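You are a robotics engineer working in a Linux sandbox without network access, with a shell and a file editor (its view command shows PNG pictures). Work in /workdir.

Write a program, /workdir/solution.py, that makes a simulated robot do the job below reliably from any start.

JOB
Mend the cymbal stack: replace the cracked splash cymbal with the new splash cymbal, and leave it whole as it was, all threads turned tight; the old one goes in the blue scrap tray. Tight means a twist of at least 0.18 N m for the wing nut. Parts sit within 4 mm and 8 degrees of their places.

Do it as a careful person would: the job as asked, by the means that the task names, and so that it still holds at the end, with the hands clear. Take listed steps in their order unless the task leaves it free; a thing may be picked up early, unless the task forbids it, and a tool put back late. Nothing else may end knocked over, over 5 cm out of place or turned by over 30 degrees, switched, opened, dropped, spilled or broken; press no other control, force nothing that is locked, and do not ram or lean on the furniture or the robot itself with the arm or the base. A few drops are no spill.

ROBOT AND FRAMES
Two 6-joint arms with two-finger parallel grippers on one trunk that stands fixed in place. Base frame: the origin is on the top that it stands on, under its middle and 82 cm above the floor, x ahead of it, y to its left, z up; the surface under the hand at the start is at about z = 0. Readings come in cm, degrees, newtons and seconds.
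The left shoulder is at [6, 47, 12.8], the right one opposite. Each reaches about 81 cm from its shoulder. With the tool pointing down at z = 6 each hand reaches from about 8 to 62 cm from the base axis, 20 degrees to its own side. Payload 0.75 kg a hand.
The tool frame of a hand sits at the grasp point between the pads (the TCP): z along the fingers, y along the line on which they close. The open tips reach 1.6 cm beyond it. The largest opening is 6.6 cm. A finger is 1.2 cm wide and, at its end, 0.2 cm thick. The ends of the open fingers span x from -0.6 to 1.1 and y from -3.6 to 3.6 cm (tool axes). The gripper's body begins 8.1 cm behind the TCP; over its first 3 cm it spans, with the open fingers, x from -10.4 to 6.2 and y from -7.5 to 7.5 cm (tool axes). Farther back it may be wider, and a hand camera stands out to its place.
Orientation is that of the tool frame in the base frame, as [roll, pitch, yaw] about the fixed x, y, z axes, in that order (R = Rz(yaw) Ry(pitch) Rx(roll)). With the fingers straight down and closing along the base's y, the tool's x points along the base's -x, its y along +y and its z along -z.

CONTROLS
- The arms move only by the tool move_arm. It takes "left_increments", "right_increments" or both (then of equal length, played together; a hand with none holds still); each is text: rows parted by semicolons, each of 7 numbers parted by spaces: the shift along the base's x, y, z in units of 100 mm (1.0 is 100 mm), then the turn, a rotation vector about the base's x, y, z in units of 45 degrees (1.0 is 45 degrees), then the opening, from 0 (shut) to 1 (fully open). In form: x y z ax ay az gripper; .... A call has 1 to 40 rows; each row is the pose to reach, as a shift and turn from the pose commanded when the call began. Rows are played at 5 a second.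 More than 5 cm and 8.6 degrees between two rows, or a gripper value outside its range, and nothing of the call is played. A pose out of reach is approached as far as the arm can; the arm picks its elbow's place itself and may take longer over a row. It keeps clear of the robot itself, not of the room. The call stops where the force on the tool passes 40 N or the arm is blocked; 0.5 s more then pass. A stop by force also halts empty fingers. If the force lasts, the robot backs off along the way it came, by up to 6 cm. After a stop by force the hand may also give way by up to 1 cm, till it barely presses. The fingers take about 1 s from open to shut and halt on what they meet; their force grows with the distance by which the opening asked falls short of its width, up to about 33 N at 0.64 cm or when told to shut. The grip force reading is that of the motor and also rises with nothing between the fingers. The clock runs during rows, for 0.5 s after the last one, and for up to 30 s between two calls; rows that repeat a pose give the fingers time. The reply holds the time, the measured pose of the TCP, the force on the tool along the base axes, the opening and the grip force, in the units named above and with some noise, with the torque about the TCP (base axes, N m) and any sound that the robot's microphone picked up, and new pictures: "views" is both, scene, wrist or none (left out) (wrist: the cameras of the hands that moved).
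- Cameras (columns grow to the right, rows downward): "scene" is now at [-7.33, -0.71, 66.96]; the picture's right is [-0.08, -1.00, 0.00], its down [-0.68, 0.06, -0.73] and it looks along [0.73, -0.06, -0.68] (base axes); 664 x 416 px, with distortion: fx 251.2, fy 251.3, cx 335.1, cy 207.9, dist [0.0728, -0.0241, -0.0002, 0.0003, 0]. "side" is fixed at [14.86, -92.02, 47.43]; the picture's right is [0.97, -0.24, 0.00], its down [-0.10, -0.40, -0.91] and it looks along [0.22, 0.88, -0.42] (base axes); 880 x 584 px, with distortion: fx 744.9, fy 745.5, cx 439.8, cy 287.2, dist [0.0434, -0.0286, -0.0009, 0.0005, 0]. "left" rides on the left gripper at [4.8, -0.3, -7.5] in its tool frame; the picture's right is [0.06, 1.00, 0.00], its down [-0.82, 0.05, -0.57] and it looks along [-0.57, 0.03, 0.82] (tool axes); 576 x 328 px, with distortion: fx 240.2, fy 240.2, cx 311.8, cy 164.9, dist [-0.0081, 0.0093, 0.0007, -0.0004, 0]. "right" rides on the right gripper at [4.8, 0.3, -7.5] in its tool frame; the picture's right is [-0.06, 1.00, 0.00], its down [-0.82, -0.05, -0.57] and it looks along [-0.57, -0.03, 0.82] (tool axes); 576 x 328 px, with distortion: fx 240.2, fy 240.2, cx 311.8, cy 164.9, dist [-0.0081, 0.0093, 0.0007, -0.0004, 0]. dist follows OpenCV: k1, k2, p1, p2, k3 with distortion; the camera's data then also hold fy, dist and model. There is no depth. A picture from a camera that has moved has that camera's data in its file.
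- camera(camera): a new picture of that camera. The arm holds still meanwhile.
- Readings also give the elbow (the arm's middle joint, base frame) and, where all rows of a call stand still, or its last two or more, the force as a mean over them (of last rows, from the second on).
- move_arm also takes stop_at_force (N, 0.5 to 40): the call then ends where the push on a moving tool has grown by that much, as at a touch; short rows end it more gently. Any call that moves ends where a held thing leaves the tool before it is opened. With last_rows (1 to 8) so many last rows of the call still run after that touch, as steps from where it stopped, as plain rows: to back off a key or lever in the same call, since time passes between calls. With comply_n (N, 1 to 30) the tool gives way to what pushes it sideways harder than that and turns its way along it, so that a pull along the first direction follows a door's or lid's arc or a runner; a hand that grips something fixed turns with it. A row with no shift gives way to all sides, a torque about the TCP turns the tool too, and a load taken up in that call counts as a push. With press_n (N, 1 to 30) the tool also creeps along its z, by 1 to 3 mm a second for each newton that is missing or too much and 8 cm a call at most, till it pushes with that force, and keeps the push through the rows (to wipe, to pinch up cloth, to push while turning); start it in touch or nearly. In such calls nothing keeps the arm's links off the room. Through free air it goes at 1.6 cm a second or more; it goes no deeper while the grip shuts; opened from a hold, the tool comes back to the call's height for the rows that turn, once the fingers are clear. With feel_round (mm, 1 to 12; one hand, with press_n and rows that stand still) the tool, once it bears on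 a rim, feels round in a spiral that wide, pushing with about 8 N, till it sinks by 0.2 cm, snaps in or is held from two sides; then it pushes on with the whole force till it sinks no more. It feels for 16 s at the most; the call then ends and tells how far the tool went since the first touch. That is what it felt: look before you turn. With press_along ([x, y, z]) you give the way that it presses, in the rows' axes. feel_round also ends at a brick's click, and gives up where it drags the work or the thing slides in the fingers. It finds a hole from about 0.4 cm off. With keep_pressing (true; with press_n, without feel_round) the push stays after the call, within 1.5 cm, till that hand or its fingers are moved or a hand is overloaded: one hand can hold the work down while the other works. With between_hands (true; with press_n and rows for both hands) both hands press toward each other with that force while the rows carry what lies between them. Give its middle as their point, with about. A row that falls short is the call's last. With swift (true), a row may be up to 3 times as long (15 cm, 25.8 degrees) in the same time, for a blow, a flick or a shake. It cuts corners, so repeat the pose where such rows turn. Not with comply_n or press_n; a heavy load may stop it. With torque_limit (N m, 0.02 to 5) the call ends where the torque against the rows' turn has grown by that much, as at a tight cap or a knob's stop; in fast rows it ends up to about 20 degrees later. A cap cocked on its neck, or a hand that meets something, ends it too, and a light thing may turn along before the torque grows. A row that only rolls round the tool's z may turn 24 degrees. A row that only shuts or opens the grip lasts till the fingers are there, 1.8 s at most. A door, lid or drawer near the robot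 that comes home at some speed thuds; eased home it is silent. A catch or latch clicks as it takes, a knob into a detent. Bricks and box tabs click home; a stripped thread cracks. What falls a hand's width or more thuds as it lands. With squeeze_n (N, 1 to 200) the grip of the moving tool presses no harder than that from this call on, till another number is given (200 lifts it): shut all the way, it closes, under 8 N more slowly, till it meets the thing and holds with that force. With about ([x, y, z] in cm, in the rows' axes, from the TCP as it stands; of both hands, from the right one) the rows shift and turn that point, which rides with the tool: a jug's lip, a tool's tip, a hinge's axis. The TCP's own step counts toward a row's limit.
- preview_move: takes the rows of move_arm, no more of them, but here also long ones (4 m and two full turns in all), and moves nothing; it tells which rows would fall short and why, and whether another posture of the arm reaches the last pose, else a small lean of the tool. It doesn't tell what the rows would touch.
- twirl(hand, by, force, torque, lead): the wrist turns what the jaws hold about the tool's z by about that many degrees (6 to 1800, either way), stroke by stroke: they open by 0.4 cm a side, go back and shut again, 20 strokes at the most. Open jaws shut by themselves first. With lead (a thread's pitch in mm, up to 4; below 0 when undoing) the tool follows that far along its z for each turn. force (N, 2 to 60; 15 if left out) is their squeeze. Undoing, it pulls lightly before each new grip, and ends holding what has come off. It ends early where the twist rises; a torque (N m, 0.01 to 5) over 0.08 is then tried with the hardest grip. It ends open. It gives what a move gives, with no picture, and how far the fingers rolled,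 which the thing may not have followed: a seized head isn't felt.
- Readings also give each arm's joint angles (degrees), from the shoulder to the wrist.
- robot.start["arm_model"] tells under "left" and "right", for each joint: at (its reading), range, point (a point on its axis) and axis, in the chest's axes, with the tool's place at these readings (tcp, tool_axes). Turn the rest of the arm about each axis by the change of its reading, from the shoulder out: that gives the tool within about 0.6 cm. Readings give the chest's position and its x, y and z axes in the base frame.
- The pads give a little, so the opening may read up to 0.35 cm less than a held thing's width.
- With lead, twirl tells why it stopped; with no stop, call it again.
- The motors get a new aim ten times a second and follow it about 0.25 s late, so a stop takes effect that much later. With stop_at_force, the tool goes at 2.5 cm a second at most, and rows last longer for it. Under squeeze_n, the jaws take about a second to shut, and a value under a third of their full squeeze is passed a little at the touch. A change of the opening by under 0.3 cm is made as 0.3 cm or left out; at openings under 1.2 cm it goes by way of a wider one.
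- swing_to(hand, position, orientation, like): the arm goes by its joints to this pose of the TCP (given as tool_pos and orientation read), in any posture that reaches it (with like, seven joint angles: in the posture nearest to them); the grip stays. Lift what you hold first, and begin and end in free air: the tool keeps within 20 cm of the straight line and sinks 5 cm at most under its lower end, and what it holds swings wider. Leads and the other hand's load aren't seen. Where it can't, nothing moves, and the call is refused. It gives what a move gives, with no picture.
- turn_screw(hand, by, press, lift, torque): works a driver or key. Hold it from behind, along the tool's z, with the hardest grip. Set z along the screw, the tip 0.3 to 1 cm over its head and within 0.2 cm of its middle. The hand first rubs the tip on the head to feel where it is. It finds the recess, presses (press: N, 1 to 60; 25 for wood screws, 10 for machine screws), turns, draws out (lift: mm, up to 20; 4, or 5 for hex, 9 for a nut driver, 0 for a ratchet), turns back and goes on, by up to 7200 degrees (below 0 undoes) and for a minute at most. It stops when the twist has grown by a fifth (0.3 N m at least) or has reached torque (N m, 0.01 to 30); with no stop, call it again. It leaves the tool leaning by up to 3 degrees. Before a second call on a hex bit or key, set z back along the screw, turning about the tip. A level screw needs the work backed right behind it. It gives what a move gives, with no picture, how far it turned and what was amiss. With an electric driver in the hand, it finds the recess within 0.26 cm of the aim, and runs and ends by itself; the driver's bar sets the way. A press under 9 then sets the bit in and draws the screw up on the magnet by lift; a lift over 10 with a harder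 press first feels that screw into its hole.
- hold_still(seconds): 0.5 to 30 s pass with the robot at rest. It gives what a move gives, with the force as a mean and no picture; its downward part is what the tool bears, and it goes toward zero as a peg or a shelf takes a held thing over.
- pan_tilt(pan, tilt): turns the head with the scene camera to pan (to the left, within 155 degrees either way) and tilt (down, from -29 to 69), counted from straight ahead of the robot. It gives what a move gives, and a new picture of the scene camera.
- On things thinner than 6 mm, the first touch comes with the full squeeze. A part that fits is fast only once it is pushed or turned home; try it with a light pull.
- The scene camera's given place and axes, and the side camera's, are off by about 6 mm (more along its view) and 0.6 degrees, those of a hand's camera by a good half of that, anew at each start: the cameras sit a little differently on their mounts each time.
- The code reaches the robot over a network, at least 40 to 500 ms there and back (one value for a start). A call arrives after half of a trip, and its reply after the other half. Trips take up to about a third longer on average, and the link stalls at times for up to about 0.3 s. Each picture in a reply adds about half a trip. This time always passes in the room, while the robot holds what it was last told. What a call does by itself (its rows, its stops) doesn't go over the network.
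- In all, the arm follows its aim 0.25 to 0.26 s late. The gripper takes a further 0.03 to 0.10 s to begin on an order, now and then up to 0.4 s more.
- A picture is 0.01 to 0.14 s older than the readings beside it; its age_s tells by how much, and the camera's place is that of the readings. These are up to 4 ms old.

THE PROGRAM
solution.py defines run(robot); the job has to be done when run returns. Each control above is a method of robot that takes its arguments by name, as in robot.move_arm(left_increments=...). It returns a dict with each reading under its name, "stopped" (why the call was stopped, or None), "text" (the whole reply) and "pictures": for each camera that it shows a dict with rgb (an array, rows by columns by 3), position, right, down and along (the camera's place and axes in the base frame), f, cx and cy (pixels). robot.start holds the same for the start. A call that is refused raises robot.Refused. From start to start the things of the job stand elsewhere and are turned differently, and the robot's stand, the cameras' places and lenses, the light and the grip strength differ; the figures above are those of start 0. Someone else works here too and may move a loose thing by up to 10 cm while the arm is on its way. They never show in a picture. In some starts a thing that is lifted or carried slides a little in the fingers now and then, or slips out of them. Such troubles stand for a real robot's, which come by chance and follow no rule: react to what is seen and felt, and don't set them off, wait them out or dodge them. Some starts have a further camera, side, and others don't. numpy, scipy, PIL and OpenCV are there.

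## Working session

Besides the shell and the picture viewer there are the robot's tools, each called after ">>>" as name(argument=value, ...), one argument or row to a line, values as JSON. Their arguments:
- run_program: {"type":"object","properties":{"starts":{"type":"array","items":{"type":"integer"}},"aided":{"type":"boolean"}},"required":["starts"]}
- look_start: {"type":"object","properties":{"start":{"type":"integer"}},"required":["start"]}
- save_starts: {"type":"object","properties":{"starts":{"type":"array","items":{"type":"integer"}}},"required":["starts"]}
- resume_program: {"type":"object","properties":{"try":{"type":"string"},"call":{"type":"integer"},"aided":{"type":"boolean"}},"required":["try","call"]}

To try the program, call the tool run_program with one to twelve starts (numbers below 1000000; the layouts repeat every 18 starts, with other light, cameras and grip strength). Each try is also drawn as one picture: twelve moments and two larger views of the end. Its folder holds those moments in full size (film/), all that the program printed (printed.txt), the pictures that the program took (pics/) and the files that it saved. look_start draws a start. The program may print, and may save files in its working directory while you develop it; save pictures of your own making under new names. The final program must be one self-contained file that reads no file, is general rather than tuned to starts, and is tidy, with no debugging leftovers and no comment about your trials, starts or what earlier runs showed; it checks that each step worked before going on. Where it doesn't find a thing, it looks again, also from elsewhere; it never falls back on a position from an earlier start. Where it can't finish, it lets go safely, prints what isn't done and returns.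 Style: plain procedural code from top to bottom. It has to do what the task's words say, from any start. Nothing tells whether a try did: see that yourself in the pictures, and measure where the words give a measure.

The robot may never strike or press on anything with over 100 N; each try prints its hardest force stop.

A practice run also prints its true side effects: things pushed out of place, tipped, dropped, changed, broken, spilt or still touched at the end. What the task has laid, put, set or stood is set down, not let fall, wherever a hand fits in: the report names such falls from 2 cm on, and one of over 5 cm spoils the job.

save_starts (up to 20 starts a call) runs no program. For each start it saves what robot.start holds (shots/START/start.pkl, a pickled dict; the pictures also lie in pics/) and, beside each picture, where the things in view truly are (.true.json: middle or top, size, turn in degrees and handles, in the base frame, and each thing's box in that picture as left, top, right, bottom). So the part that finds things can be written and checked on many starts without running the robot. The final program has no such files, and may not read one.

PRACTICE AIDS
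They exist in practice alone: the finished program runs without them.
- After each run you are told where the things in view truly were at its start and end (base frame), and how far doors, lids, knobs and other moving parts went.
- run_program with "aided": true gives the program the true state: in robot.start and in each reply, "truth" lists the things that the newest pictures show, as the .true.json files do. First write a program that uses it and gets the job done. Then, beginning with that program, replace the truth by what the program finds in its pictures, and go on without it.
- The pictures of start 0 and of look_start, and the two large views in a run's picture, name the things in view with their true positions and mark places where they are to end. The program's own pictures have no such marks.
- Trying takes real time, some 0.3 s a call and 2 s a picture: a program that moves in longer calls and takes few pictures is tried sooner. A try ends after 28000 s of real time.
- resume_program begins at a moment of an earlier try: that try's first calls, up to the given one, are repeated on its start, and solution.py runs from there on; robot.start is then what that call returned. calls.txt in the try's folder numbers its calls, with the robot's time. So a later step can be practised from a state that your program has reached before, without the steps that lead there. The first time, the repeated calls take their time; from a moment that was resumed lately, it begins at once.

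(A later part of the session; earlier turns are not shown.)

```bash
cd /workdir && cat src/g_handle.py
```

```text
# ------------------------------------------------------------------------ taking and setting down

def plan_of(poses, room=9.0, **details):
    return SimpleNamespace(poses=poses, room=room, **details)


def best_plan(cell, arm, plans, enough=2.5):
    """The first of these plans whose tool poses all leave enough room, else the roomiest."""
    best = plan_of([], 0.6)
    for plan in plans:
        path = []
        for pose in plan.poses:
            angles = angles_for(arm, pose) if plan.room > best.room else None
            if angles is None or (path and np.abs(angles - path[-1]).max() > 60):
                break
            plan.room = min(plan.room, clearance(cell, arm, angles, fingers=False))
            path.append(angles)
        if len(path) == len(plan.poses) and plan.room > best.room:
            best = plan
        if best.room >= enough:
            break
    trace("plan", arm.name, {k: v for k, v in vars(best).items() if np.isscalar(v)})  #dev
    if not best.poses:
        raise Missed(f"the {arm.name} arm has no room for the next move")
    return best


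def azimuths(arm, place, step=15, first=0):
    """All headings of the hand, from the one straight out from the shoulder."""
    outward = azimuth_of(place - arm.points[0]) + first
    return [outward + turn for turn in sorted(range(-180, 180, step), key=abs)]


def backed(pose, distance):
    return pose @ pose_of((0, 0, -distance))


def held_at(part, place, azimuth, tilt=0.0):
    """The tool pose that holds the part's entry at this place, its far side tilted down."""
    x, z = part.in_hand[0, :3], part.in_hand[2, :3]
    ahead = z if abs(z[2]) < 0.95 else -x
    axes = rotation(heading(azimuth + 90) * tilt) @ rotation(UP * (azimuth - azimuth_of(ahead)))
    return pose_of(place - axes[:, 2] * part.entry, axes) @ inverse(part.in_hand)


def take_hold(cell, arm, part, in_hand, widths):
    """Shuts the fingers, and checks by their opening that the part is between them."""
    opening = arm.opening
    set_fingers(cell, arm, 0.0, rows=4, squeeze_n=200 if part.is_cymbal else part.squeeze)
    trace("shut", part.name, arm.width, cell.reply[arm.name + "_gripper_force"])  #dev
    if not widths[0] < arm.width < widths[1]:
        set_fingers(cell, arm, opening)
        return False
    arm.held, part.pose, part.in_hand, part.gripped_width = part, None, in_hand, arm.width
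    return True


def finger_room(cell, part, poses, opening):
    points = np.vstack([carry(pose, finger_points(6.6 * opening, side)) for pose in poses for side in (1, -1)])
    if (points[:, 2] - floor_under(cell, points)).min() < 0.15:
        return 0.0
    return 9.0 if on_rod(cell, part) and not part.is_cymbal else 3 * things_gap(cell, points, but=part)


def small_grips(cell, arm, part):
    """Ways to grip the felt by its side, or the nut by its wings' ends or by one wing's faces."""
    place = part.pose[:3, 3]
    if part is cell.felt:
        spins = [azimuth - azimuth_of(part.pose[:3, 0]) for azimuth in azimuths(arm, place, 20)]
        ways = [(spin, (0, 0, 1.5), 0, pitch, 0.9, (2.3, 3.6)) for pitch in (60, 75, 45, 90) for spin in spins]
    else:
        pitches = (90, 75, 60, 48)
        ways = [(spin, (0, 0, 1.8), 0, pitch, 0.5, (4.8, 5.5)) for pitch in pitches for spin in (0, 180)]
        ways += [(spin, (0, -2.0, 1.9), 90, pitch, 0.8, (0.25, 0.7)) for pitch in pitches for spin in (0, 180)]
    for margin, roll, (spin, middle, azimuth, pitch, back, widths) in product((1.6, 0.8), (0, 180), ways):
        pose = part.pose @ turning(UP * spin) @ backed(pose_of(middle, tool_axes(azimuth, pitch, roll)), back)
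        away = shifted(pose, UP * (ROD_TOP + 2.5 - place[2])) if on_rod(cell, part) else backed(shifted(pose, UP), 5)
        opening = min(1.0, (widths[1] + margin) / 6.6)
        room = min(2 * margin, finger_room(cell, part, [pose, backed(pose, 2), backed(pose, 4)], opening))
        yield plan_of([backed(pose, 5), pose, away], room, spin=spin, pitch=pitch, opening=opening, widths=widths)


def pick_small(cell, arm, part):
    plan = best_plan(cell, arm, small_grips(cell, arm, part))
    expected = part.pose
    travel(cell, arm, plan.poses[0], plan.opening)
    if not see_again(cell, look(cell, arm.name), part):
        part.pose = None
        raise Missed(f"the {part.name} is not where it was")
    if np.linalg.norm(part.pose[:3, 3] - expected[:3, 3]) > 0.8:
        raise Missed(f"the {part.name} has moved")
    hover, grip, away = (part.pose @ inverse(expected) @ pose for pose in plan.poses)
    from_rod = on_rod(cell, part)
    glide(cell, arm, backed(grip, 2.5), grip, step=0.6)
    settle(cell, arm, grip, (0.12, 0.12, 0.2))
    set_fingers(cell, arm, min(plan.opening, (plan.widths[1] + 0.4) / 6.6))
    in_hand = inverse(true_tool(arm)) @ part.pose @ turning(UP * plan.spin)
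    if not take_hold(cell, arm, part, shifted(in_hand, [0, -in_hand[1, 3], 0]), plan.widths):
        glide(cell, arm, hover)
        raise Missed(f"the fingers missed the {part.name}")
    tool = true_tool(arm)
    if from_rod:
        glide(cell, arm, shifted(tool, UP * (away[2, 3] - tool[2, 3])), step=0.3)
    else:
        glide(cell, arm, shifted(tool, UP), away, step=0.5)
    see_held(cell, arm)


def park(cell, arm):
    """Stands the nut or the felt on the mat in front of the stack."""
    part = arm.held
    spots = [(-13, 1), (-13, -7), (-13, 6)] if part is cell.felt else [(-13, -7), (-13, 6.5), (-13, 1)]
    plans = []
    for spot in spots:
        place = on_board(cell, *spot, MAT_TOP)[:3, 3]
        room = things_gap(cell, part.hull + place)
        for azimuth in azimuths(arm, place):
            pose = held_at(part, place, azimuth)
            plans.append(plan_of([shifted(pose, UP * 4), pose, backed(pose, 5)], place=place, azimuth=azimuth,
                                 room=min(2 * room, finger_room(cell, part, [shifted(pose, UP * 0.3)], 1.0))))
    plan = best_plan(cell, arm, plans)
    travel(cell, arm, plan.poses[0])
    see_held(cell, arm)
    pose = held_at(part, plan.place, plan.azimuth)
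    glide(cell, arm, shifted(pose, UP * 0.5))
    settle(cell, arm, shifted(pose, UP * 0.5), (0.3, 0.3, 0.2))
    glide(cell, arm, shifted(pose, -UP * 0.15), step=0.2)
    release_small(cell, arm, MAT_TOP)


def release_small(cell, arm, height):
    part, tool = arm.held, true_tool(arm)
    pose = tool @ part.in_hand
    let_go(arm, pose_of([*pose[:2, 3], height], rotation(UP * azimuth_of(pose[:3, 0]))))
    set_fingers(cell, arm, 1.0)
    glide(cell, arm, backed(tool, 5), step=0.7)
    if not see_again(cell, look(cell, arm.name), part):
        part.pose = None
        raise Missed(f"the {part.name} did not stay where it was set")
    if abs(part.pose[2, 3] - height) < 0.5:
        part.pose[2, 3] = height


# A cymbal is pinched by its rim, one finger under it. It is tipped for this, so that the hand
# stays above the table.

TIP = 20.0
PINCH_WIDTHS = (0.07, 0.45)


def pinch_on(part, azimuth, roll):
    """The tool's pose in the frame of a cymbal that it pinches."""
    axes = tool_axes(azimuth, -part.slope, roll)
    return pose_of(-part.radius * heading(azimuth) + axes[:, 2] * 0.6, axes)


def lower_tip_at(tip, azimuth, pitch, roll):
    """The pose of the open hand whose lower fingertip is at this place."""
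    axes = tool_axes(azimuth, pitch, roll)
    return pose_of(tip - axes @ [0, -3.3 * np.sign(axes[2, 1]), 1.6], axes)


def scoop_poses(part, pose, azimuth, pitch, roll):
    """The open hand's way to having its lower fingertip under the rim of a resting cymbal."""
    ahead = unit(heading(azimuth) - pose[:3, 2] * (heading(azimuth) @ pose[:3, 2]))
    tip = pose[:3, 3] + ahead * (2.0 - part.radius) - UP * (0.45 + 2.0 * np.tan(np.radians(pitch)))
    under = lower_tip_at(tip, azimuth, pitch, roll)
    return [shifted(under, UP * 4 - 3 * heading(azimuth)), shifted(under, -3 * heading(azimuth)), under]


def cymbal_grips(cell, arm, part, first):
    entry = carry(part.pose, UP * part.entry)
    lift = ROD_TOP + 3 - entry[2] if on_rod(cell, part) else 7
    for azimuth, pitch, roll in product(first, (18, 26), (90, -90)):
        tipping = turning(heading(azimuth + 90) * TIP, entry + 1.5 * heading(azimuth))
        pinch = tipping @ pose_of(entry - UP * part.entry) @ pinch_on(part, azimuth, roll)
        poses = scoop_poses(part, part.pose, azimuth, pitch, roll) + [pinch, shifted(pinch, UP * lift)]
        yield plan_of(poses, azimuth=azimuth, pitch=pitch, roll=roll)


def pick_cymbal(cell, arm, part):
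    headings = [-arm.side * (90 + turn) for turn in sorted(range(-60, 61, 10), key=abs)]
    plan = best_plan(cell, arm, cymbal_grips(cell, arm, part, headings))
    travel(cell, arm, plan.poses[0], 1.0)
    if not see_again(cell, look(cell, arm.name), part, 0.2, 3.0) and not see_again(cell, look(cell, "scene"), part, 0.2, 3.0):
        part.pose = None
        raise Missed(f"the {part.name} is not where it was")
    plan = next(other for other in cymbal_grips(cell, arm, part, [plan.azimuth])
                if (other.pitch, other.roll) == (plan.pitch, plan.roll))
    hover, before, under, pinch, lifted = plan.poses
    glide(cell, arm, before)
    settle(cell, arm, before, (0.2, 0.2, 0.15))
    glide(cell, arm, under, step=0.5)
    glide(cell, arm, pinch, opening=0.4, step=0.4)
    if not take_hold(cell, arm, part, inverse(pinch_on(part, plan.azimuth, plan.roll)), PINCH_WIDTHS):
        glide(cell, arm, under, before, hover, opening=1.0, step=0.5)
        raise Missed(f"the fingers missed the {part.name}")
    part.roll = plan.roll
    glide(cell, arm, lifted, step=0.3)


def thread_onto_rod(cell, arm, over_rod):
    """Lowers the held part's hole over the rod's end, feeling round for it if it catches there."""
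    part = arm.held
    glide(cell, arm, over_rod(ROD_TOP + 1.3), step=0.6)
    see_held(cell, arm)
    glide(cell, arm, over_rod(ROD_TOP + 0.4), step=0.25)
    settle(cell, arm, over_rod(ROD_TOP + 0.4), (0.07, 0.07, 0.25), carry(part.in_hand, UP * part.entry))
    in_hand, pressing = part.in_hand, over_rod(ROD_TOP - 1.0)
    glide(cell, arm, pressing, step=0.2)
    for radius in (0.25, 0.4, 0.55, None):
        see_held(cell, arm)
        trace("entry", entry_of(cell, part), arm.force)  #dev
        if entry_of(cell, part)[2] < ROD_TOP - 0.5:
            return np.linalg.norm(entry_of(cell, part)[:2]) < 0.6
        if radius:
            glide(cell, arm, *(shifted(pressing, radius * heading(turn)) for turn in range(0, 400, 45)), pressing, step=0.2)
    part.in_hand = in_hand
    return False


def put_on_rod(cell, arm, height):
    """Slides the held part down the rod until it rests at this height, and lets go of it."""
    part = arm.held
    tilt, seat = TIP if part.is_cymbal else 0.0, on_board(cell, 0, 0, height)
    lowest = height + part.entry + (0.4 if part.is_cymbal else -0.1)

    def over_rod(level, azimuth):
        return held_at(part, on_board(cell, 0, 0, level)[:3, 3], azimuth, tilt)

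    def leaving(azimuth):
        if part.is_cymbal:
            return scoop_poses(part, seat, azimuth, 14, part.roll)[::-1]
        return [backed(over_rod(lowest, azimuth), 5)]

    plan = best_plan(cell, arm, (plan_of([over_rod(ROD_TOP + 3, azimuth), over_rod(lowest, azimuth)] + leaving(azimuth),
                                         azimuth=azimuth) for azimuth in azimuths(arm, seat[:3, 3], 10)))
    travel(cell, arm, plan.poses[0])
    if not thread_onto_rod(cell, arm, lambda level: over_rod(level, plan.azimuth)):
        glide(cell, arm, over_rod(ROD_TOP + 3, plan.azimuth), step=0.4)
        raise Missed(f"the {part.name} did not go over the rod")
    glide(cell, arm, over_rod(lowest, plan.azimuth), step=0.25)
    trace("lowest", entry_of(cell, part), arm.force)  #dev
    if part.is_cymbal:
        let_go(arm, seat)
        set_fingers(cell, arm, 0.5)
        under, before, hover = leaving(plan.azimuth)
        glide(cell, arm, under, opening=1.0, step=0.3)
        glide(cell, arm, before, hover, step=0.6)
        if not see_again(cell, look(cell, arm.name), part, 0.2, 4.0) and not see_again(cell, look(cell, "scene"), part, 0.2, 4.0):
            part.pose = None
    else:
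        release_small(cell, arm, height)
    if not on_rod(cell, part):
        raise Missed(f"the {part.name} is not on the rod")


def nudge_level(cell, arm, part):
    """A cymbal lies askew while its hole hangs on the rod's sleeve: a push at its low side frees it."""
    stand_by(cell, other_arm(cell, arm))
    for attempt in range(5):
        lean = part.pose[:3, 2]
        if angle_between(lean, UP) < 2.5:
            return
        low = unit(lean * [1, 1, 0])
        rim = on_board(cell, 0, 0, part.pose[2, 3] - part.radius * (lean @ low))[:3, 3] + low * part.radius
        plans = []
        for pitch, azimuth in product((70, 55, 85), azimuths(arm, rim)):
            axes = tool_axes(azimuth, pitch, 0)
            fingers = np.vstack([finger_points(0, 1), finger_points(0, -1)]) @ axes.T
            fingers -= UP * (fingers[:, 2].min() + 0.7)
            pose = pose_of(rim + fingers[0] - axes @ FINGER[0] - low * (fingers[fingers[:, 2] < 0.4] @ low).min(), axes)
            poses = [shifted(pose, low + UP * 4), shifted(pose, low), shifted(pose, -low * (0.55 + 0.15 * attempt))]
            plans.append(plan_of(poses, finger_room(cell, part, poses, 0.0)))
        above, beside, pushing = best_plan(cell, arm, plans).poses
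        travel(cell, arm, above, 0.0)
        glide(cell, arm, beside, step=0.6)
        settle(cell, arm, beside, (0.2, 0.2, 0.15), UP * 1.6)
        glide(cell, arm, pushing, step=0.15)
        trace("push", carry(inverse(cell.board), carry(true_tool(arm), UP * 1.6)), carry(inverse(cell.board), carry(pushing, UP * 1.6)))  #dev
        glide(cell, arm, beside, above, step=0.5)
        stand_by(cell, arm)
        if not see_again(cell, look(cell, "scene"), part, 0.2, 3.0, [on_board(cell, 0, 0, part.seat), part.pose]):
            break
    raise Missed(f"the {part.name} does not lie level")


def stand_by(cell, arm):
    """Takes the hand, with what it holds, out of the other hand's way."""
    x, y, z = true_tool(arm)[:3, 3]
    if y * arm.side > 30 and z > 24 and (arm.held or arm.opening == 1):
        return None
    if not arm.held:
        return travel(cell, arm, rest_pose(arm), 1.0)
    places = [np.array([x, y * arm.side, z]) for z in (24, 28) for y in (32, 26) for x in (30, 34)]
    plans = (plan_of([held_at(arm.held, place, azimuth, 35)]) for place in places for azimuth in azimuths(arm, place)[:3])
    return travel(cell, arm, best_plan(cell, arm, plans, 3).poses[0])


def hand_over(cell, giver):
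    """Passes the cymbal to the other hand, which pinches the opposite side of its rim."""
    part, taker = giver.held, other_arm(cell, giver)
    stand_by(cell, taker)
    plans = []
    for x, z, turn in product((30, 34, 38), (24, 28), (80, 70, 60)):
        place, azimuth = np.array([x, 0, z]), turn * giver.side
        pinch = pose_of(place - UP * part.entry) @ pinch_on(part, azimuth, 90)
        if all(angles is not None and clearance(cell, taker, angles, fingers=False) > 2.5
               for angles in (angles_for(taker, pinch), angles_for(taker, backed(pinch, 6)))):
            plans.append(plan_of([held_at(part, place, -azimuth)], azimuth=azimuth))
    plan = best_plan(cell, giver, plans)
    travel(cell, giver, plan.poses[0])
    see_held(cell, giver)
    pose = pose_now(cell, part)
    grip = pinch_on(part, plan.azimuth, 90)
    pinch = pose_of(pose[:3, 3], axes_from(pose[:3, 2], heading(0))) @ grip
    travel(cell, taker, backed(pinch, 6), 1.0)
    glide(cell, taker, pinch)
    settle(cell, taker, pinch, (0.2, 0.2, 0.15))
    if giver.held is not part or not take_hold(cell, taker, part, inverse(grip), PINCH_WIDTHS):
        glide(cell, taker, backed(pinch, 6))
        raise Missed(f"the {taker.name} hand did not get hold of the {part.name}")
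    giver.held, part.roll = None, 90
    set_fingers(cell, giver, 1.0)
    glide(cell, giver, backed(true_tool(giver), 6))


def laying_plans(part, ground, headings):
    """The far rim is set on the ground and the near rim is let down on the lower finger.

    That finger then stands up and leaves toward a corner, where the rim cannot follow it.
    """
    for azimuth in headings:
        ahead, aside = heading(azimuth), heading(azimuth + 90)
        far = ground[:3, 3] + ahead * (part.radius + 0.5)
        near = far - ahead * 2 * part.radius
        down = held_at(part, far, azimuth, 21)
        rim = carry(down @ part.in_hand, part.hull[:18])
        lowest = rim[rim[:, 2].argmin()]
        down = shifted(down, far - lowest + aside * (aside @ (lowest - rim.mean(axis=0))))
        corners = carry(ground, 0.92 * part.radius * np.array(list(product((-1, 1), (-1, 1), [0]))))
        corner = corners[(corners @ ahead).argmin()]
        tips = [(near + ahead * 2.7 + UP * 0.41 * part.radius, 24), (near + ahead * 1.8 + UP * 2.0, 45),
                (near + ahead + UP * 1.2, 62), (corner + UP * 1.1, 70), (corner + UP * 7, 70)]
        yield plan_of([shifted(down, UP * 6), shifted(down, UP * 0.7), down]
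                      + [lower_tip_at(tip, azimuth, pitch, part.roll) for tip, pitch in tips],
                      azimuth=azimuth, ground=ground)


def lay_flat(cell, arm, plan):
    glide(cell, arm, plan.poses[1])
    settle(cell, arm, plan.poses[1], (0.2, 0.2, 0.2))
    glide(cell, arm, plan.poses[2], step=0.2)
    let_go(arm, plan.ground)
    set_fingers(cell, arm, 0.4)
    for pose in plan.poses[3:]:
        glide(cell, arm, pose, opening=1.0, step=0.5)
    stand_by(cell, arm)


def lay_in_tray(cell, arm):
    part = arm.held

    def plans(*headings):
        return laying_plans(part, cell.tray @ pose_of(UP * TRAY_FLOOR), headings)

    see_held(cell, arm)
    see_tray(cell)
    plan = best_plan(cell, arm, plans(110, 100, 120, 90, 130, 80, 70, 60))
    travel(cell, arm, plan.poses[0])
    see_held(cell, arm)
    moved = see_tray(cell)
    if moved is None or moved > 1.5:
        stand_by(cell, arm)
        raise Missed("the scrap tray is not where it was")
    lay_flat(cell, arm, next(plans(plan.azimuth)))
    if not see_again(cell, look(cell, "scene"), part, 1.0, 2.0) or not in_tray(cell, part):
        raise Missed(f"the {part.name} does not lie flat in the tray")


def lay_aside(cell, arm):
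    """Lays the held cymbal on the table beside the board."""
    headings = [-arm.side * turn for turn in range(-60, 121, 30)]
    grounds = [on_board(cell, x, y * arm.side, 0) for y in (50, 55) for x in (5, 10, 0, 15)]
    plan = best_plan(cell, arm, (plan for ground in grounds for plan in laying_plans(arm.held, ground, headings)))
    travel(cell, arm, plan.poses[0])
    lay_flat(cell, arm, plan)


def back_off(cell, arm):
    """After a mishap: lets go of anything on the rod, and draws the hand back from the work."""
    part = arm.held
    if part and not round_rod(cell, part):
        return
    if part:
        play(cell, arm, line_of(arm, [shifted(true_tool(arm), UP * min(0, part.seat + part.entry + 0.5 - entry_of(cell, part)[2]))], 0.3))
        let_go(arm, None)
    if clearance(cell, arm, arm.angles) < 2.5:
        set_fingers(cell, arm, 1.0)
        for distance in (6, 4, 2):
            angles = angles_for(arm, backed(true_tool(arm), distance))
            if angles is not None and clearance(cell, arm, angles, fingers=False) > 0.3:
                return glide(cell, arm, true_tool(arm, angles), step=0.6)
```

```bash
cd /workdir && cat x15.py x16.py xt.py devtrace.py; cat mk mx tr
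```

```text
def sync(cell,arm,tag):
    look(cell,arm.name); t=truth_of('wing nut'); b=truth_of('bell cymbal'); s=truth_of('cymbal stand')
    old=azimuth_of(cell.nut.pose[:3,1]); d=(t['yaw']-old+90)%180-90
    trace('WHERE',tag,'z %.3f'%cell.nut.pose[2,3],'nut',t['yaw'],t['centre'],'d %.0f'%d,'bell',b['centre'],b['foot_top_z'],b['yaw'],b['tilt'],'stand',s['centre'],s['yaw'])
    return t['yaw']
def spanner(cell,arm,direction,span,limit=.45,tag=''):
    y0=sync(cell,arm,'before')
    z=cell.nut.pose[2,3]
    for turn in (0,180):
        mid=pose_of(on_board(cell,0,0,z+2.8)[:3,3],tool_axes(y0+90+turn+direction*(47-span/2),90,0))
        a=angles_for(arm,mid)
        if a is not None and -92<twist_of(arm,a)<92: break
    mid=mid@pose_of((-.22,0,0))
    pose=mid@turning(UP*-direction*(span/2+12))
    roll(cell,arm,twist_of(arm,angles_for(arm,pose))-twist_of(arm),20)
    glide(cell,arm,pose,step=.6); settle(cell,arm,pose,(.08,.08,.3))
    set_fingers(cell,arm,2.8/6.6)
    log=[]; t0=twist_of(arm); step=3
    while abs(twist_of(arm)-t0)<span+12:
        roll(cell,arm,direction*step,5,2); T=cell.reply[arm.name+'_ft_torque'][2]*direction
        log.append(f'{abs(twist_of(arm)-t0):.0f}:{T*100:.0f}'); step=1.5 if T>.11 else min(4,step+1)
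        if T>limit: break
    trace('SURVEY',tag,direction,arm.width,cell.reply[arm.name+'_ft_force'],' '.join(log))
    roll(cell,arm,-direction*6,5,2); set_fingers(cell,arm,1.0)
    y1=sync(cell,arm,'after'); d=(y0-y1+180)%360-180
    cell.nut.pose=pose_of(on_board(cell,0,0,z-THREAD_PITCH*d/360)[:3,3],rotation(UP*(y1+90)))
    return T>limit

def lift(cell,arm,dz):
    J=jacobian(arm,arm.angles); dq=np.linalg.solve(J,[0,0,dz,0,0,0])
    send_rows(cell,arm,[arm.command+dq*s for s in (.5,1,1)],0.0)
def wiggle(cell,arm,tag,n=4):
    log=[]; t0=twist_of(arm); F=[]
    for d in [2]*n+[-2]*(2*n)+[2]*n:
        if log and abs(T)>.45 and T*d>0: continue
        roll(cell,arm,d,5,2); T=cell.reply[arm.name+'_ft_torque'][2]; log.append(f'{twist_of(arm)-t0:.0f}:{T*100:.0f}'); F.append(arm.force[2])
    trace('SURVEY',tag,'z',true_tool(arm)[2,3],'F %.1f'%np.mean(F),' '.join(log))
def pulls(cell,arm):
    grip_wings(cell,arm,1); up=0
    for dz in (0,-.3,-.3,-.3,.9,.3,.3,.3,.3,.3):
        lift(cell,arm,dz); up+=dz; wiggle(cell,arm,'up %.1f'%up)
    lift(cell,arm,-up); set_fingers(cell,arm,1.0); sync(cell,arm,'after')

def drive(cell,arm,dz,most,tries=4):
    grip_wings(cell,arm,1); lift(cell,arm,dz); t0=twist_of(arm); log=[]; F=[]; z0=cell.nut.pose[2,3]; step=2
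    while twist_of(arm)<min(t0+most,100) and tries:
        roll(cell,arm,step,5,2); T=cell.reply[arm.name+'_ft_torque'][2]; log.append(f'{twist_of(arm)-t0:.0f}:{T*100:.0f}'); F.append(arm.force[2])
        step=2 if T<.15 else 1
        if T>.4:
            tries-=1; log.append('<')
            for k in range(5):
                roll(cell,arm,-2,5,2); T=cell.reply[arm.name+'_ft_torque'][2]; log.append(f'{twist_of(arm)-t0:.0f}:{T*100:.0f}')
                if T<-.4: break
            log.append('>')
    cell.nut.pose[2,3]=z0-THREAD_PITCH*(twist_of(arm)-t0)/360; turn_nut(cell,arm,.01)
    trace('SURVEY drive %.3f'%z0,'F %.1f'%np.mean(F),' '.join(log))
    lift(cell,arm,-dz); set_fingers(cell,arm,1.0)


def brace(cell,arm,rise):
    if not arm.in_step: get_in_step(cell,arm)
    c=arm.angles-droop(arm,arm.angles)+np.linalg.solve(jacobian(arm,arm.angles),[0,0,rise,0,0,0])
    send_rows(cell,arm,[(arm.command+c)/2,c,c],0.0)
def run(robot):
    robot = Logged(robot)
    cell = SimpleNamespace(robot=robot)
    resumed(cell)
    arm=nut_arm(cell)
    grip_wings(cell,arm,1); t0=twist_of(arm)
    for step in (5,10,15,23,23):
        brace(cell,arm,-.6); F=arm.force[2]
        roll(cell,arm,t0-36-twist_of(arm),15)
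        st=roll(cell,arm,46,step,2)
        trace('SURVEY',step,twist_of(arm)-t0,cell.reply[arm.name+'_ft_torque'][2],arm.width,F,st)
        roll(cell,arm,twist_of(arm)-twist_of(arm,arm.command),8)
        brace(cell,arm,.4); wiggle(cell,arm,'up',2)
        sync(cell,arm,'after')
    set_fingers(cell,arm,1.0)
    leave_nut(cell,arm)
def sync(cell,arm,tag):
    look(cell,arm.name); t=truth_of('wing nut'); b=truth_of('bell cymbal'); s=truth_of('cymbal stand')
    old=azimuth_of(cell.nut.pose[:3,1]); d=(t['yaw']-old+90)%180-90
    trace('WHERE',tag,'z %.3f'%cell.nut.pose[2,3],'nut',t['yaw'],t['centre'],'d %.0f'%d,'bell',b['centre'],b['foot_top_z'],b['yaw'],b['tilt'],'stand',s['centre'],s['yaw'])
    return t['yaw']
def spanner(cell,arm,direction,span,limit=.45,tag=''):
    y0=sync(cell,arm,'before')
    z=cell.nut.pose[2,3]
    for turn in (0,180):
        mid=pose_of(on_board(cell,0,0,z+2.8)[:3,3],tool_axes(y0+90+turn+direction*(47-span/2),90,0))
        a=angles_for(arm,mid)
        if a is not None and -92<twist_of(arm,a)<92: break
    mid=mid@pose_of((-.22,0,0))
    pose=mid@turning(UP*-direction*(span/2+12))
    roll(cell,arm,twist_of(arm,angles_for(arm,pose))-twist_of(arm),20)
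    glide(cell,arm,pose,step=.6); settle(cell,arm,pose,(.08,.08,.3))
    set_fingers(cell,arm,2.8/6.6)
    log=[]; t0=twist_of(arm); step=3
    while abs(twist_of(arm)-t0)<span+12:
        roll(cell,arm,direction*step,5,2); T=cell.reply[arm.name+'_ft_torque'][2]*direction
        log.append(f'{abs(twist_of(arm)-t0):.0f}:{T*100:.0f}'); step=1.5 if T>.11 else min(4,step+1)
        if T>limit: break
    trace('SURVEY',tag,direction,arm.width,cell.reply[arm.name+'_ft_force'],' '.join(log))
    roll(cell,arm,-direction*6,5,2); set_fingers(cell,arm,1.0)
    y1=sync(cell,arm,'after'); d=(y0-y1+180)%360-180
    cell.nut.pose=pose_of(on_board(cell,0,0,z-THREAD_PITCH*d/360)[:3,3],rotation(UP*(y1+90)))
    return T>limit

def lift(cell,arm,dz):
    J=jacobian(arm,arm.angles); dq=np.linalg.solve(J,[0,0,dz,0,0,0])
    send_rows(cell,arm,[arm.command+dq*s for s in (.5,1,1)],0.0)
def wiggle(cell,arm,tag,n=4):
    log=[]; t0=twist_of(arm); F=[]
    for d in [2]*n+[-2]*(2*n)+[2]*n:
        if log and abs(T)>.45 and T*d>0: continue
        roll(cell,arm,d,5,2); T=cell.reply[arm.name+'_ft_torque'][2]; log.append(f'{twist_of(arm)-t0:.0f}:{T*100:.0f}'); F.append(arm.force[2])
    trace('SURVEY',tag,'z',true_tool(arm)[2,3],'F %.1f'%np.mean(F),' '.join(log))
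def pulls(cell,arm):
    grip_wings(cell,arm,1); up=0
    for dz in (0,-.3,-.3,-.3,.9,.3,.3,.3,.3,.3):
        lift(cell,arm,dz); up+=dz; wiggle(cell,arm,'up %.1f'%up)
    lift(cell,arm,-up); set_fingers(cell,arm,1.0); sync(cell,arm,'after')

def drive(cell,arm,dz,most,tries=4):
    grip_wings(cell,arm,1); lift(cell,arm,dz); t0=twist_of(arm); log=[]; F=[]; z0=cell.nut.pose[2,3]; step=2
    while twist_of(arm)<min(t0+most,100) and tries:
        roll(cell,arm,step,5,2); T=cell.reply[arm.name+'_ft_torque'][2]; log.append(f'{twist_of(arm)-t0:.0f}:{T*100:.0f}'); F.append(arm.force[2])
        step=2 if T<.15 else 1
        if T>.4:
            tries-=1; log.append('<')
            for k in range(5):
                roll(cell,arm,-2,5,2); T=cell.reply[arm.name+'_ft_torque'][2]; log.append(f'{twist_of(arm)-t0:.0f}:{T*100:.0f}')
                if T<-.4: break
            log.append('>')
    cell.nut.pose[2,3]=z0-THREAD_PITCH*(twist_of(arm)-t0)/360; turn_nut(cell,arm,.01)
    trace('SURVEY drive %.3f'%z0,'F %.1f'%np.mean(F),' '.join(log))
    lift(cell,arm,-dz); set_fingers(cell,arm,1.0)


def brace(cell,arm,rise):
    if not arm.in_step: get_in_step(cell,arm)
    c=arm.angles-droop(arm,arm.angles)+np.linalg.solve(jacobian(arm,arm.angles),[0,0,rise,0,0,0])
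    send_rows(cell,arm,[(arm.command+c)/2,c,c],0.0)

def cycle(cell,arm,tag):
    z0=cell.nut.pose[2,3]
    while cell.nut.pose[2,3]>NUT_SEAT+.17:
        grip_wings(cell,arm,1); turn_nut(cell,arm,90-twist_of(arm),torque_limit=.2); set_fingers(cell,arm,1.0)
    crossed=False; log=[]; T=0
    while T<.35 and cell.nut.pose[2,3]>10.8:
        grip_wings(cell,arm,1); brace(cell,arm,.4)
        while twist_of(arm)<88 and T<.35:
            turn_nut(cell,arm,15 if not crossed else 8 if T<.12 else 3,5); T=cell.reply[arm.name+'_ft_torque'][2]
            if not crossed:
                look(cell,arm.name)
                if truth_of('wing nut')['centre'][2]<12.45: crossed=True; trace('SURVEY crossed 11.05 at %.3f'%cell.nut.pose[2,3])
            else: log.append('%.0f:%.0f'%((cell.nut.pose[2,3]-10)*1000,T*100))
        if T>=.35:
            trace('SURVEY',tag,'F',arm.force[2],' '.join(log[-14:])); wiggle(cell,arm,'up',3)
        set_fingers(cell,arm,1.0)
    sync(cell,arm,'after')
    trace('STEP'); checkpoint(cell,'step')
def off_and_on(cell,arm,spin,push):
    for stroke in range(40):
        grip_wings(cell, arm, -1)
        if stroke==0: brace(cell,arm,-.8); turn_nut(cell,arm,-30,5); brace(cell,arm,0)
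        turn_nut(cell, arm, -90 - twist_of(arm))
        if cell.nut.pose[2, 3] > NUT_SEAT + THREAD_LENGTH - 0.1 and nut_is_free(cell, arm): break
        set_fingers(cell, arm, 1.0)
    look(cell,arm.name); z=truth_of('wing nut')['centre'][2]
    tool=true_tool(arm); glide(cell,arm,shifted(tool,UP*.6),step=.2); turn_nut(cell,arm,spin)
    look(cell,arm.name); z1=truth_of('wing nut')['centre'][2]
    glide(cell,arm,shifted(true_tool(arm),-UP*(z1-13.16+push)),step=.1)
    look(cell,arm.name); z2=truth_of('wing nut')['centre'][2]; F=arm.force[2]
    set_fingers(cell,arm,1.0); look(cell,arm.name)
    trace('SURVEY off at %.3f'%cell.nut.pose[2,3],z,z1,z2,'F',F,truth_of('wing nut')['centre'][2])
    cell.nut.pose[2,3]=11.76; sync(cell,arm,'after')
def run(robot):
    robot = Logged(robot)
    cell = SimpleNamespace(robot=robot)
    resumed(cell)
    arm=nut_arm(cell)
    for spin,push in ((40,-.2),(100,.6),(160,0)):
        off_and_on(cell,arm,spin,push)
        cycle(cell,arm,f'{spin} {push}')
    leave_nut(cell,arm)
def where(cell,tag):
    if not truth_of('wing nut'): return
    look(cell,nut_arm(cell).name); t=truth_of('wing nut'); b=truth_of('bell cymbal'); s=truth_of('cymbal stand')
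    trace('WHERE',tag,t['yaw'],t['centre'],b['centre'],b['foot_top_z'],b['yaw'],s['centre'],s['yaw'])
import pickle, copy, numpy as np, cv2
np.set_printoptions(precision=2,suppress=True,linewidth=200)
__all__=['trace','Logged','truth_of','snap','dump']
STATE={'n':0,'f':None,'t':0,'truth':{},'k':0}
def fmt(v):
    if isinstance(v,np.ndarray): return np.array2string(v.astype(float),precision=2,suppress_small=True,max_line_width=400).replace('\n','')
    if isinstance(v,(float,np.floating)): return f'{v:.2f}'
    return str(v)
def trace(*a,**k):
    if STATE['f'] is None: STATE['f']=open('trace.txt','w')
    print(STATE['n'],f"t{STATE['t']:.0f}",*[fmt(v) for v in a],*[f'{n}={fmt(v)}' for n,v in k.items()],file=STATE['f'],flush=True)
def truth_of(name): return STATE['truth'].get(name)
def dump(tag,obj):
    pickle.dump(obj,open(f"d_{STATE['n']:04d}_{tag}.pkl",'wb'))
def snap(tag,view,pixels=None):
    im=(np.clip(view.shade,0,1)[:,:,::-1]*255).astype(np.uint8); im=cv2.resize(im,None,fx=2,fy=2,interpolation=cv2.INTER_CUBIC)
    if pixels is not None:
        for u,v in np.reshape(pixels,(-1,2)):
            if abs(u)<3000 and abs(v)<3000: cv2.circle(im,(int(round(2*u+.5)),int(round(2*v+.5))),1,(255,0,255),-1)
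    STATE['k']+=1; cv2.imwrite(f"s_{STATE['n']:04d}_{STATE['k']}_{tag}.jpg",im)
class Logged:
    def __init__(s,robot):
        s._r=robot; s.start=robot.start; s.Refused=robot.Refused
        s._f=open('log.pkl','wb'); s._dump('start',{},robot.start)
    def _dump(s,name,kw,r):
        d={k:v for k,v in r.items() if k!='pictures'}
        d['pictures']={c:{a:b for a,b in p.items() if a!='rgb'} for c,p in r.get('pictures',{}).items()}
        STATE['t']=r.get('time_s',STATE['t'])
        if 'left_joint angles' in r: STATE['q']=(r['left_joint angles'],r['right_joint angles'])
        if r.get('pictures'):
            for t in r.get('truth') or []: STATE['truth'][t['name']]=t
        if r.get('stopped'): trace('STOPPED',name,r['stopped'])
        extra=[l for l in r['text'].splitlines() if not l.startswith(('left_','right_','chest','head','time_s','taken','left joints allow','right joints allow'))]
        if extra and not r.get('stopped'): trace('TEXT',name,' | '.join(extra)[:400])
        pickle.dump((STATE['n'],name,kw,d),s._f); s._f.flush()
    def __getattr__(s,name):
        def call(**kw):
            STATE['n']+=1
            r=getattr(s._r,name)(**kw); s._dump(name,kw,r); return r
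        return call
__all__+=['checkpoint','restore']
def checkpoint(cell,tag):
    d={k:v for k,v in vars(cell).items() if k not in('robot','reply')}
    if tag=='step':
        return pickle.dump((STATE['n'],d,STATE['q'],STATE.get('S')),open(f"c_{STATE['n']}_{STATE['t']:.1f}.pkl",'wb'))
    pickle.dump((STATE['n'],d),open(f"c_{tag}.pkl",'wb')); trace('CHECKPOINT',tag)
__all__+=['resumed']
def resumed(cell):
    import glob
    start=cell.robot.start
    if start['time_s']<1: return False
    found=[pickle.load(open(f,'rb')) for f in sorted(glob.glob("/workdir/runs/*/c_[0-9]*_*.pkl"))[::-1] if -.3<start['time_s']-float(f.split('_')[-1][:-4])<3]
    n,d,q,S=min(found,key=lambda c:round(sum(np.abs(c[1]['arms'][h].angles-np.array(a)[[0,1,3,4,5,6]]).sum() for h,a in zip(('left','right'),STATE['q']))))
    STATE['n']=n
    if S is not None: STATE['S']=S
    vars(cell).update(d); cell.reply=start
    vars(cell).setdefault('tight',False); vars(cell).setdefault('order',[cell.new,cell.felt,cell.bell,cell.nut])
    return True
def restore(robot,run,tag):
    from types import SimpleNamespace
    n,d=pickle.load(open(f"/workdir/runs/{run}/c_{tag}.pkl",'rb')); STATE['n']=n
    return SimpleNamespace(robot=Logged(robot),reply=robot.start,**d)
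__all__+=['note']
NAMES={'wing nut':'wing nut','red felt':'thick felt','bell cymbal':'bell cymbal','cracked splash':'cracked splash cymbal','new splash':'new splash cymbal'}
def note(cell,tag,view,part,pose):
    t=STATE['truth'].get(NAMES[part.name]); st=STATE['truth'].get('cymbal stand')
    if 'S' not in STATE and st: STATE['S']=np.array([*st['centre'][:2],0])
    if t and 'S' in STATE:
        true=np.array(t['centre'])-STATE['S']
        est=None if pose is None else pose[:3,3]+pose[:3,2]*(part.height/2+.02)-cell.board[:3,3]
        trace('NOTE',tag,part.name,'true',true,'tilt',t.get('tilt'),'yaw',t.get('yaw'),'err',None if est is None else est-true)
    v=dict(vars(view)); v['shade']=(v['shade']*255).round().astype(np.uint8); del v['light']
    STATE['k']+=1
    pickle.dump((v,part.name,pose,t,cell.board),open(f"n_{STATE['n']:04d}_{STATE['k']}_{tag}.pkl",'wb'))
#!/bin/bash
cd /workdir; cat xt.py src/z_run.py > /tmp/job.py; python build.py /tmp/job.py && python -c "import ast;ast.parse(open('solution.py').read())" && python -m pyflakes solution.py 2>/dev/null | grep -v "devtrace\|may be undefined"
exit 0
#!/bin/bash
# mx xN.py: dev build with an experiment's run()
cd /workdir; python - "$1" <<'PY'
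import sys
open('/tmp/job.py','w').write(open('xt.py').read()+open('src/z_run.py').read().split('def run(')[0]+open(sys.argv[1]).read())
PY
python build.py /tmp/job.py && python -c "import ast;ast.parse(open('solution.py').read())" && python -m pyflakes solution.py 2>/dev/null | grep -v "devtrace\|may be undefined"
exit 0
#!/bin/bash
# tr RUN [grep pattern]
f=$(ls -d /workdir/runs/$1*)/trace.txt
grep -E "${2:-STEP|MISSED|LOST|STOP|TEXT|failed|no route}" $f | sed 's/np.float64//g; s/ cymbal//g; s/ splash//g; s/wing //g; s/red //g' | cut -c1-${3:-230}
```

```bash
cd /workdir && ls runs/037_start0 | head -30; tail -30 runs/037_start0/printed.txt; ls runs | tail -30
```

```text
c_145_329.3.pkl
c_153_349.1.pkl
c_163_377.1.pkl
c_174_407.8.pkl
c_181_423.7.pkl
c_188_444.0.pkl
c_209_474.6.pkl
c_244_572.8.pkl
c_267_625.4.pkl
c_287_678.9.pkl
c_300_697.5.pkl
c_308_722.3.pkl
c_310_727.5.pkl
c_314_732.8.pkl
c_335_780.0.pkl
c_61_148.8.pkl
c_near.pkl
calls.txt
film
film.png
log.pkl
n_0063_1_again.pkl
n_0140_2_again.pkl
n_0145_3_held.pkl
n_0148_4_held.pkl
n_0153_5_again.pkl
n_0157_6_again.pkl
n_0169_7_again.pkl
n_0174_8_held.pkl
n_0176_9_held.pkl
Trying again: the bell cymbal did not go over the rod.
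Trying again: the wing nut is not where it was.
Done.
026_start4
027_start4
028_start4
029_start4
030_start4
031_start4
032_start4
033_start4
034_start4
035_start4
036_start4
037_start0
037_start4
038_start0
039_start0
040_start0
041_start0
042_start0
043_start0
044_start0
045_start0
046_start0
047_start0
048_start0
049_start0
050_start0
051_start0
052_start0
053_start0
054_start0
```

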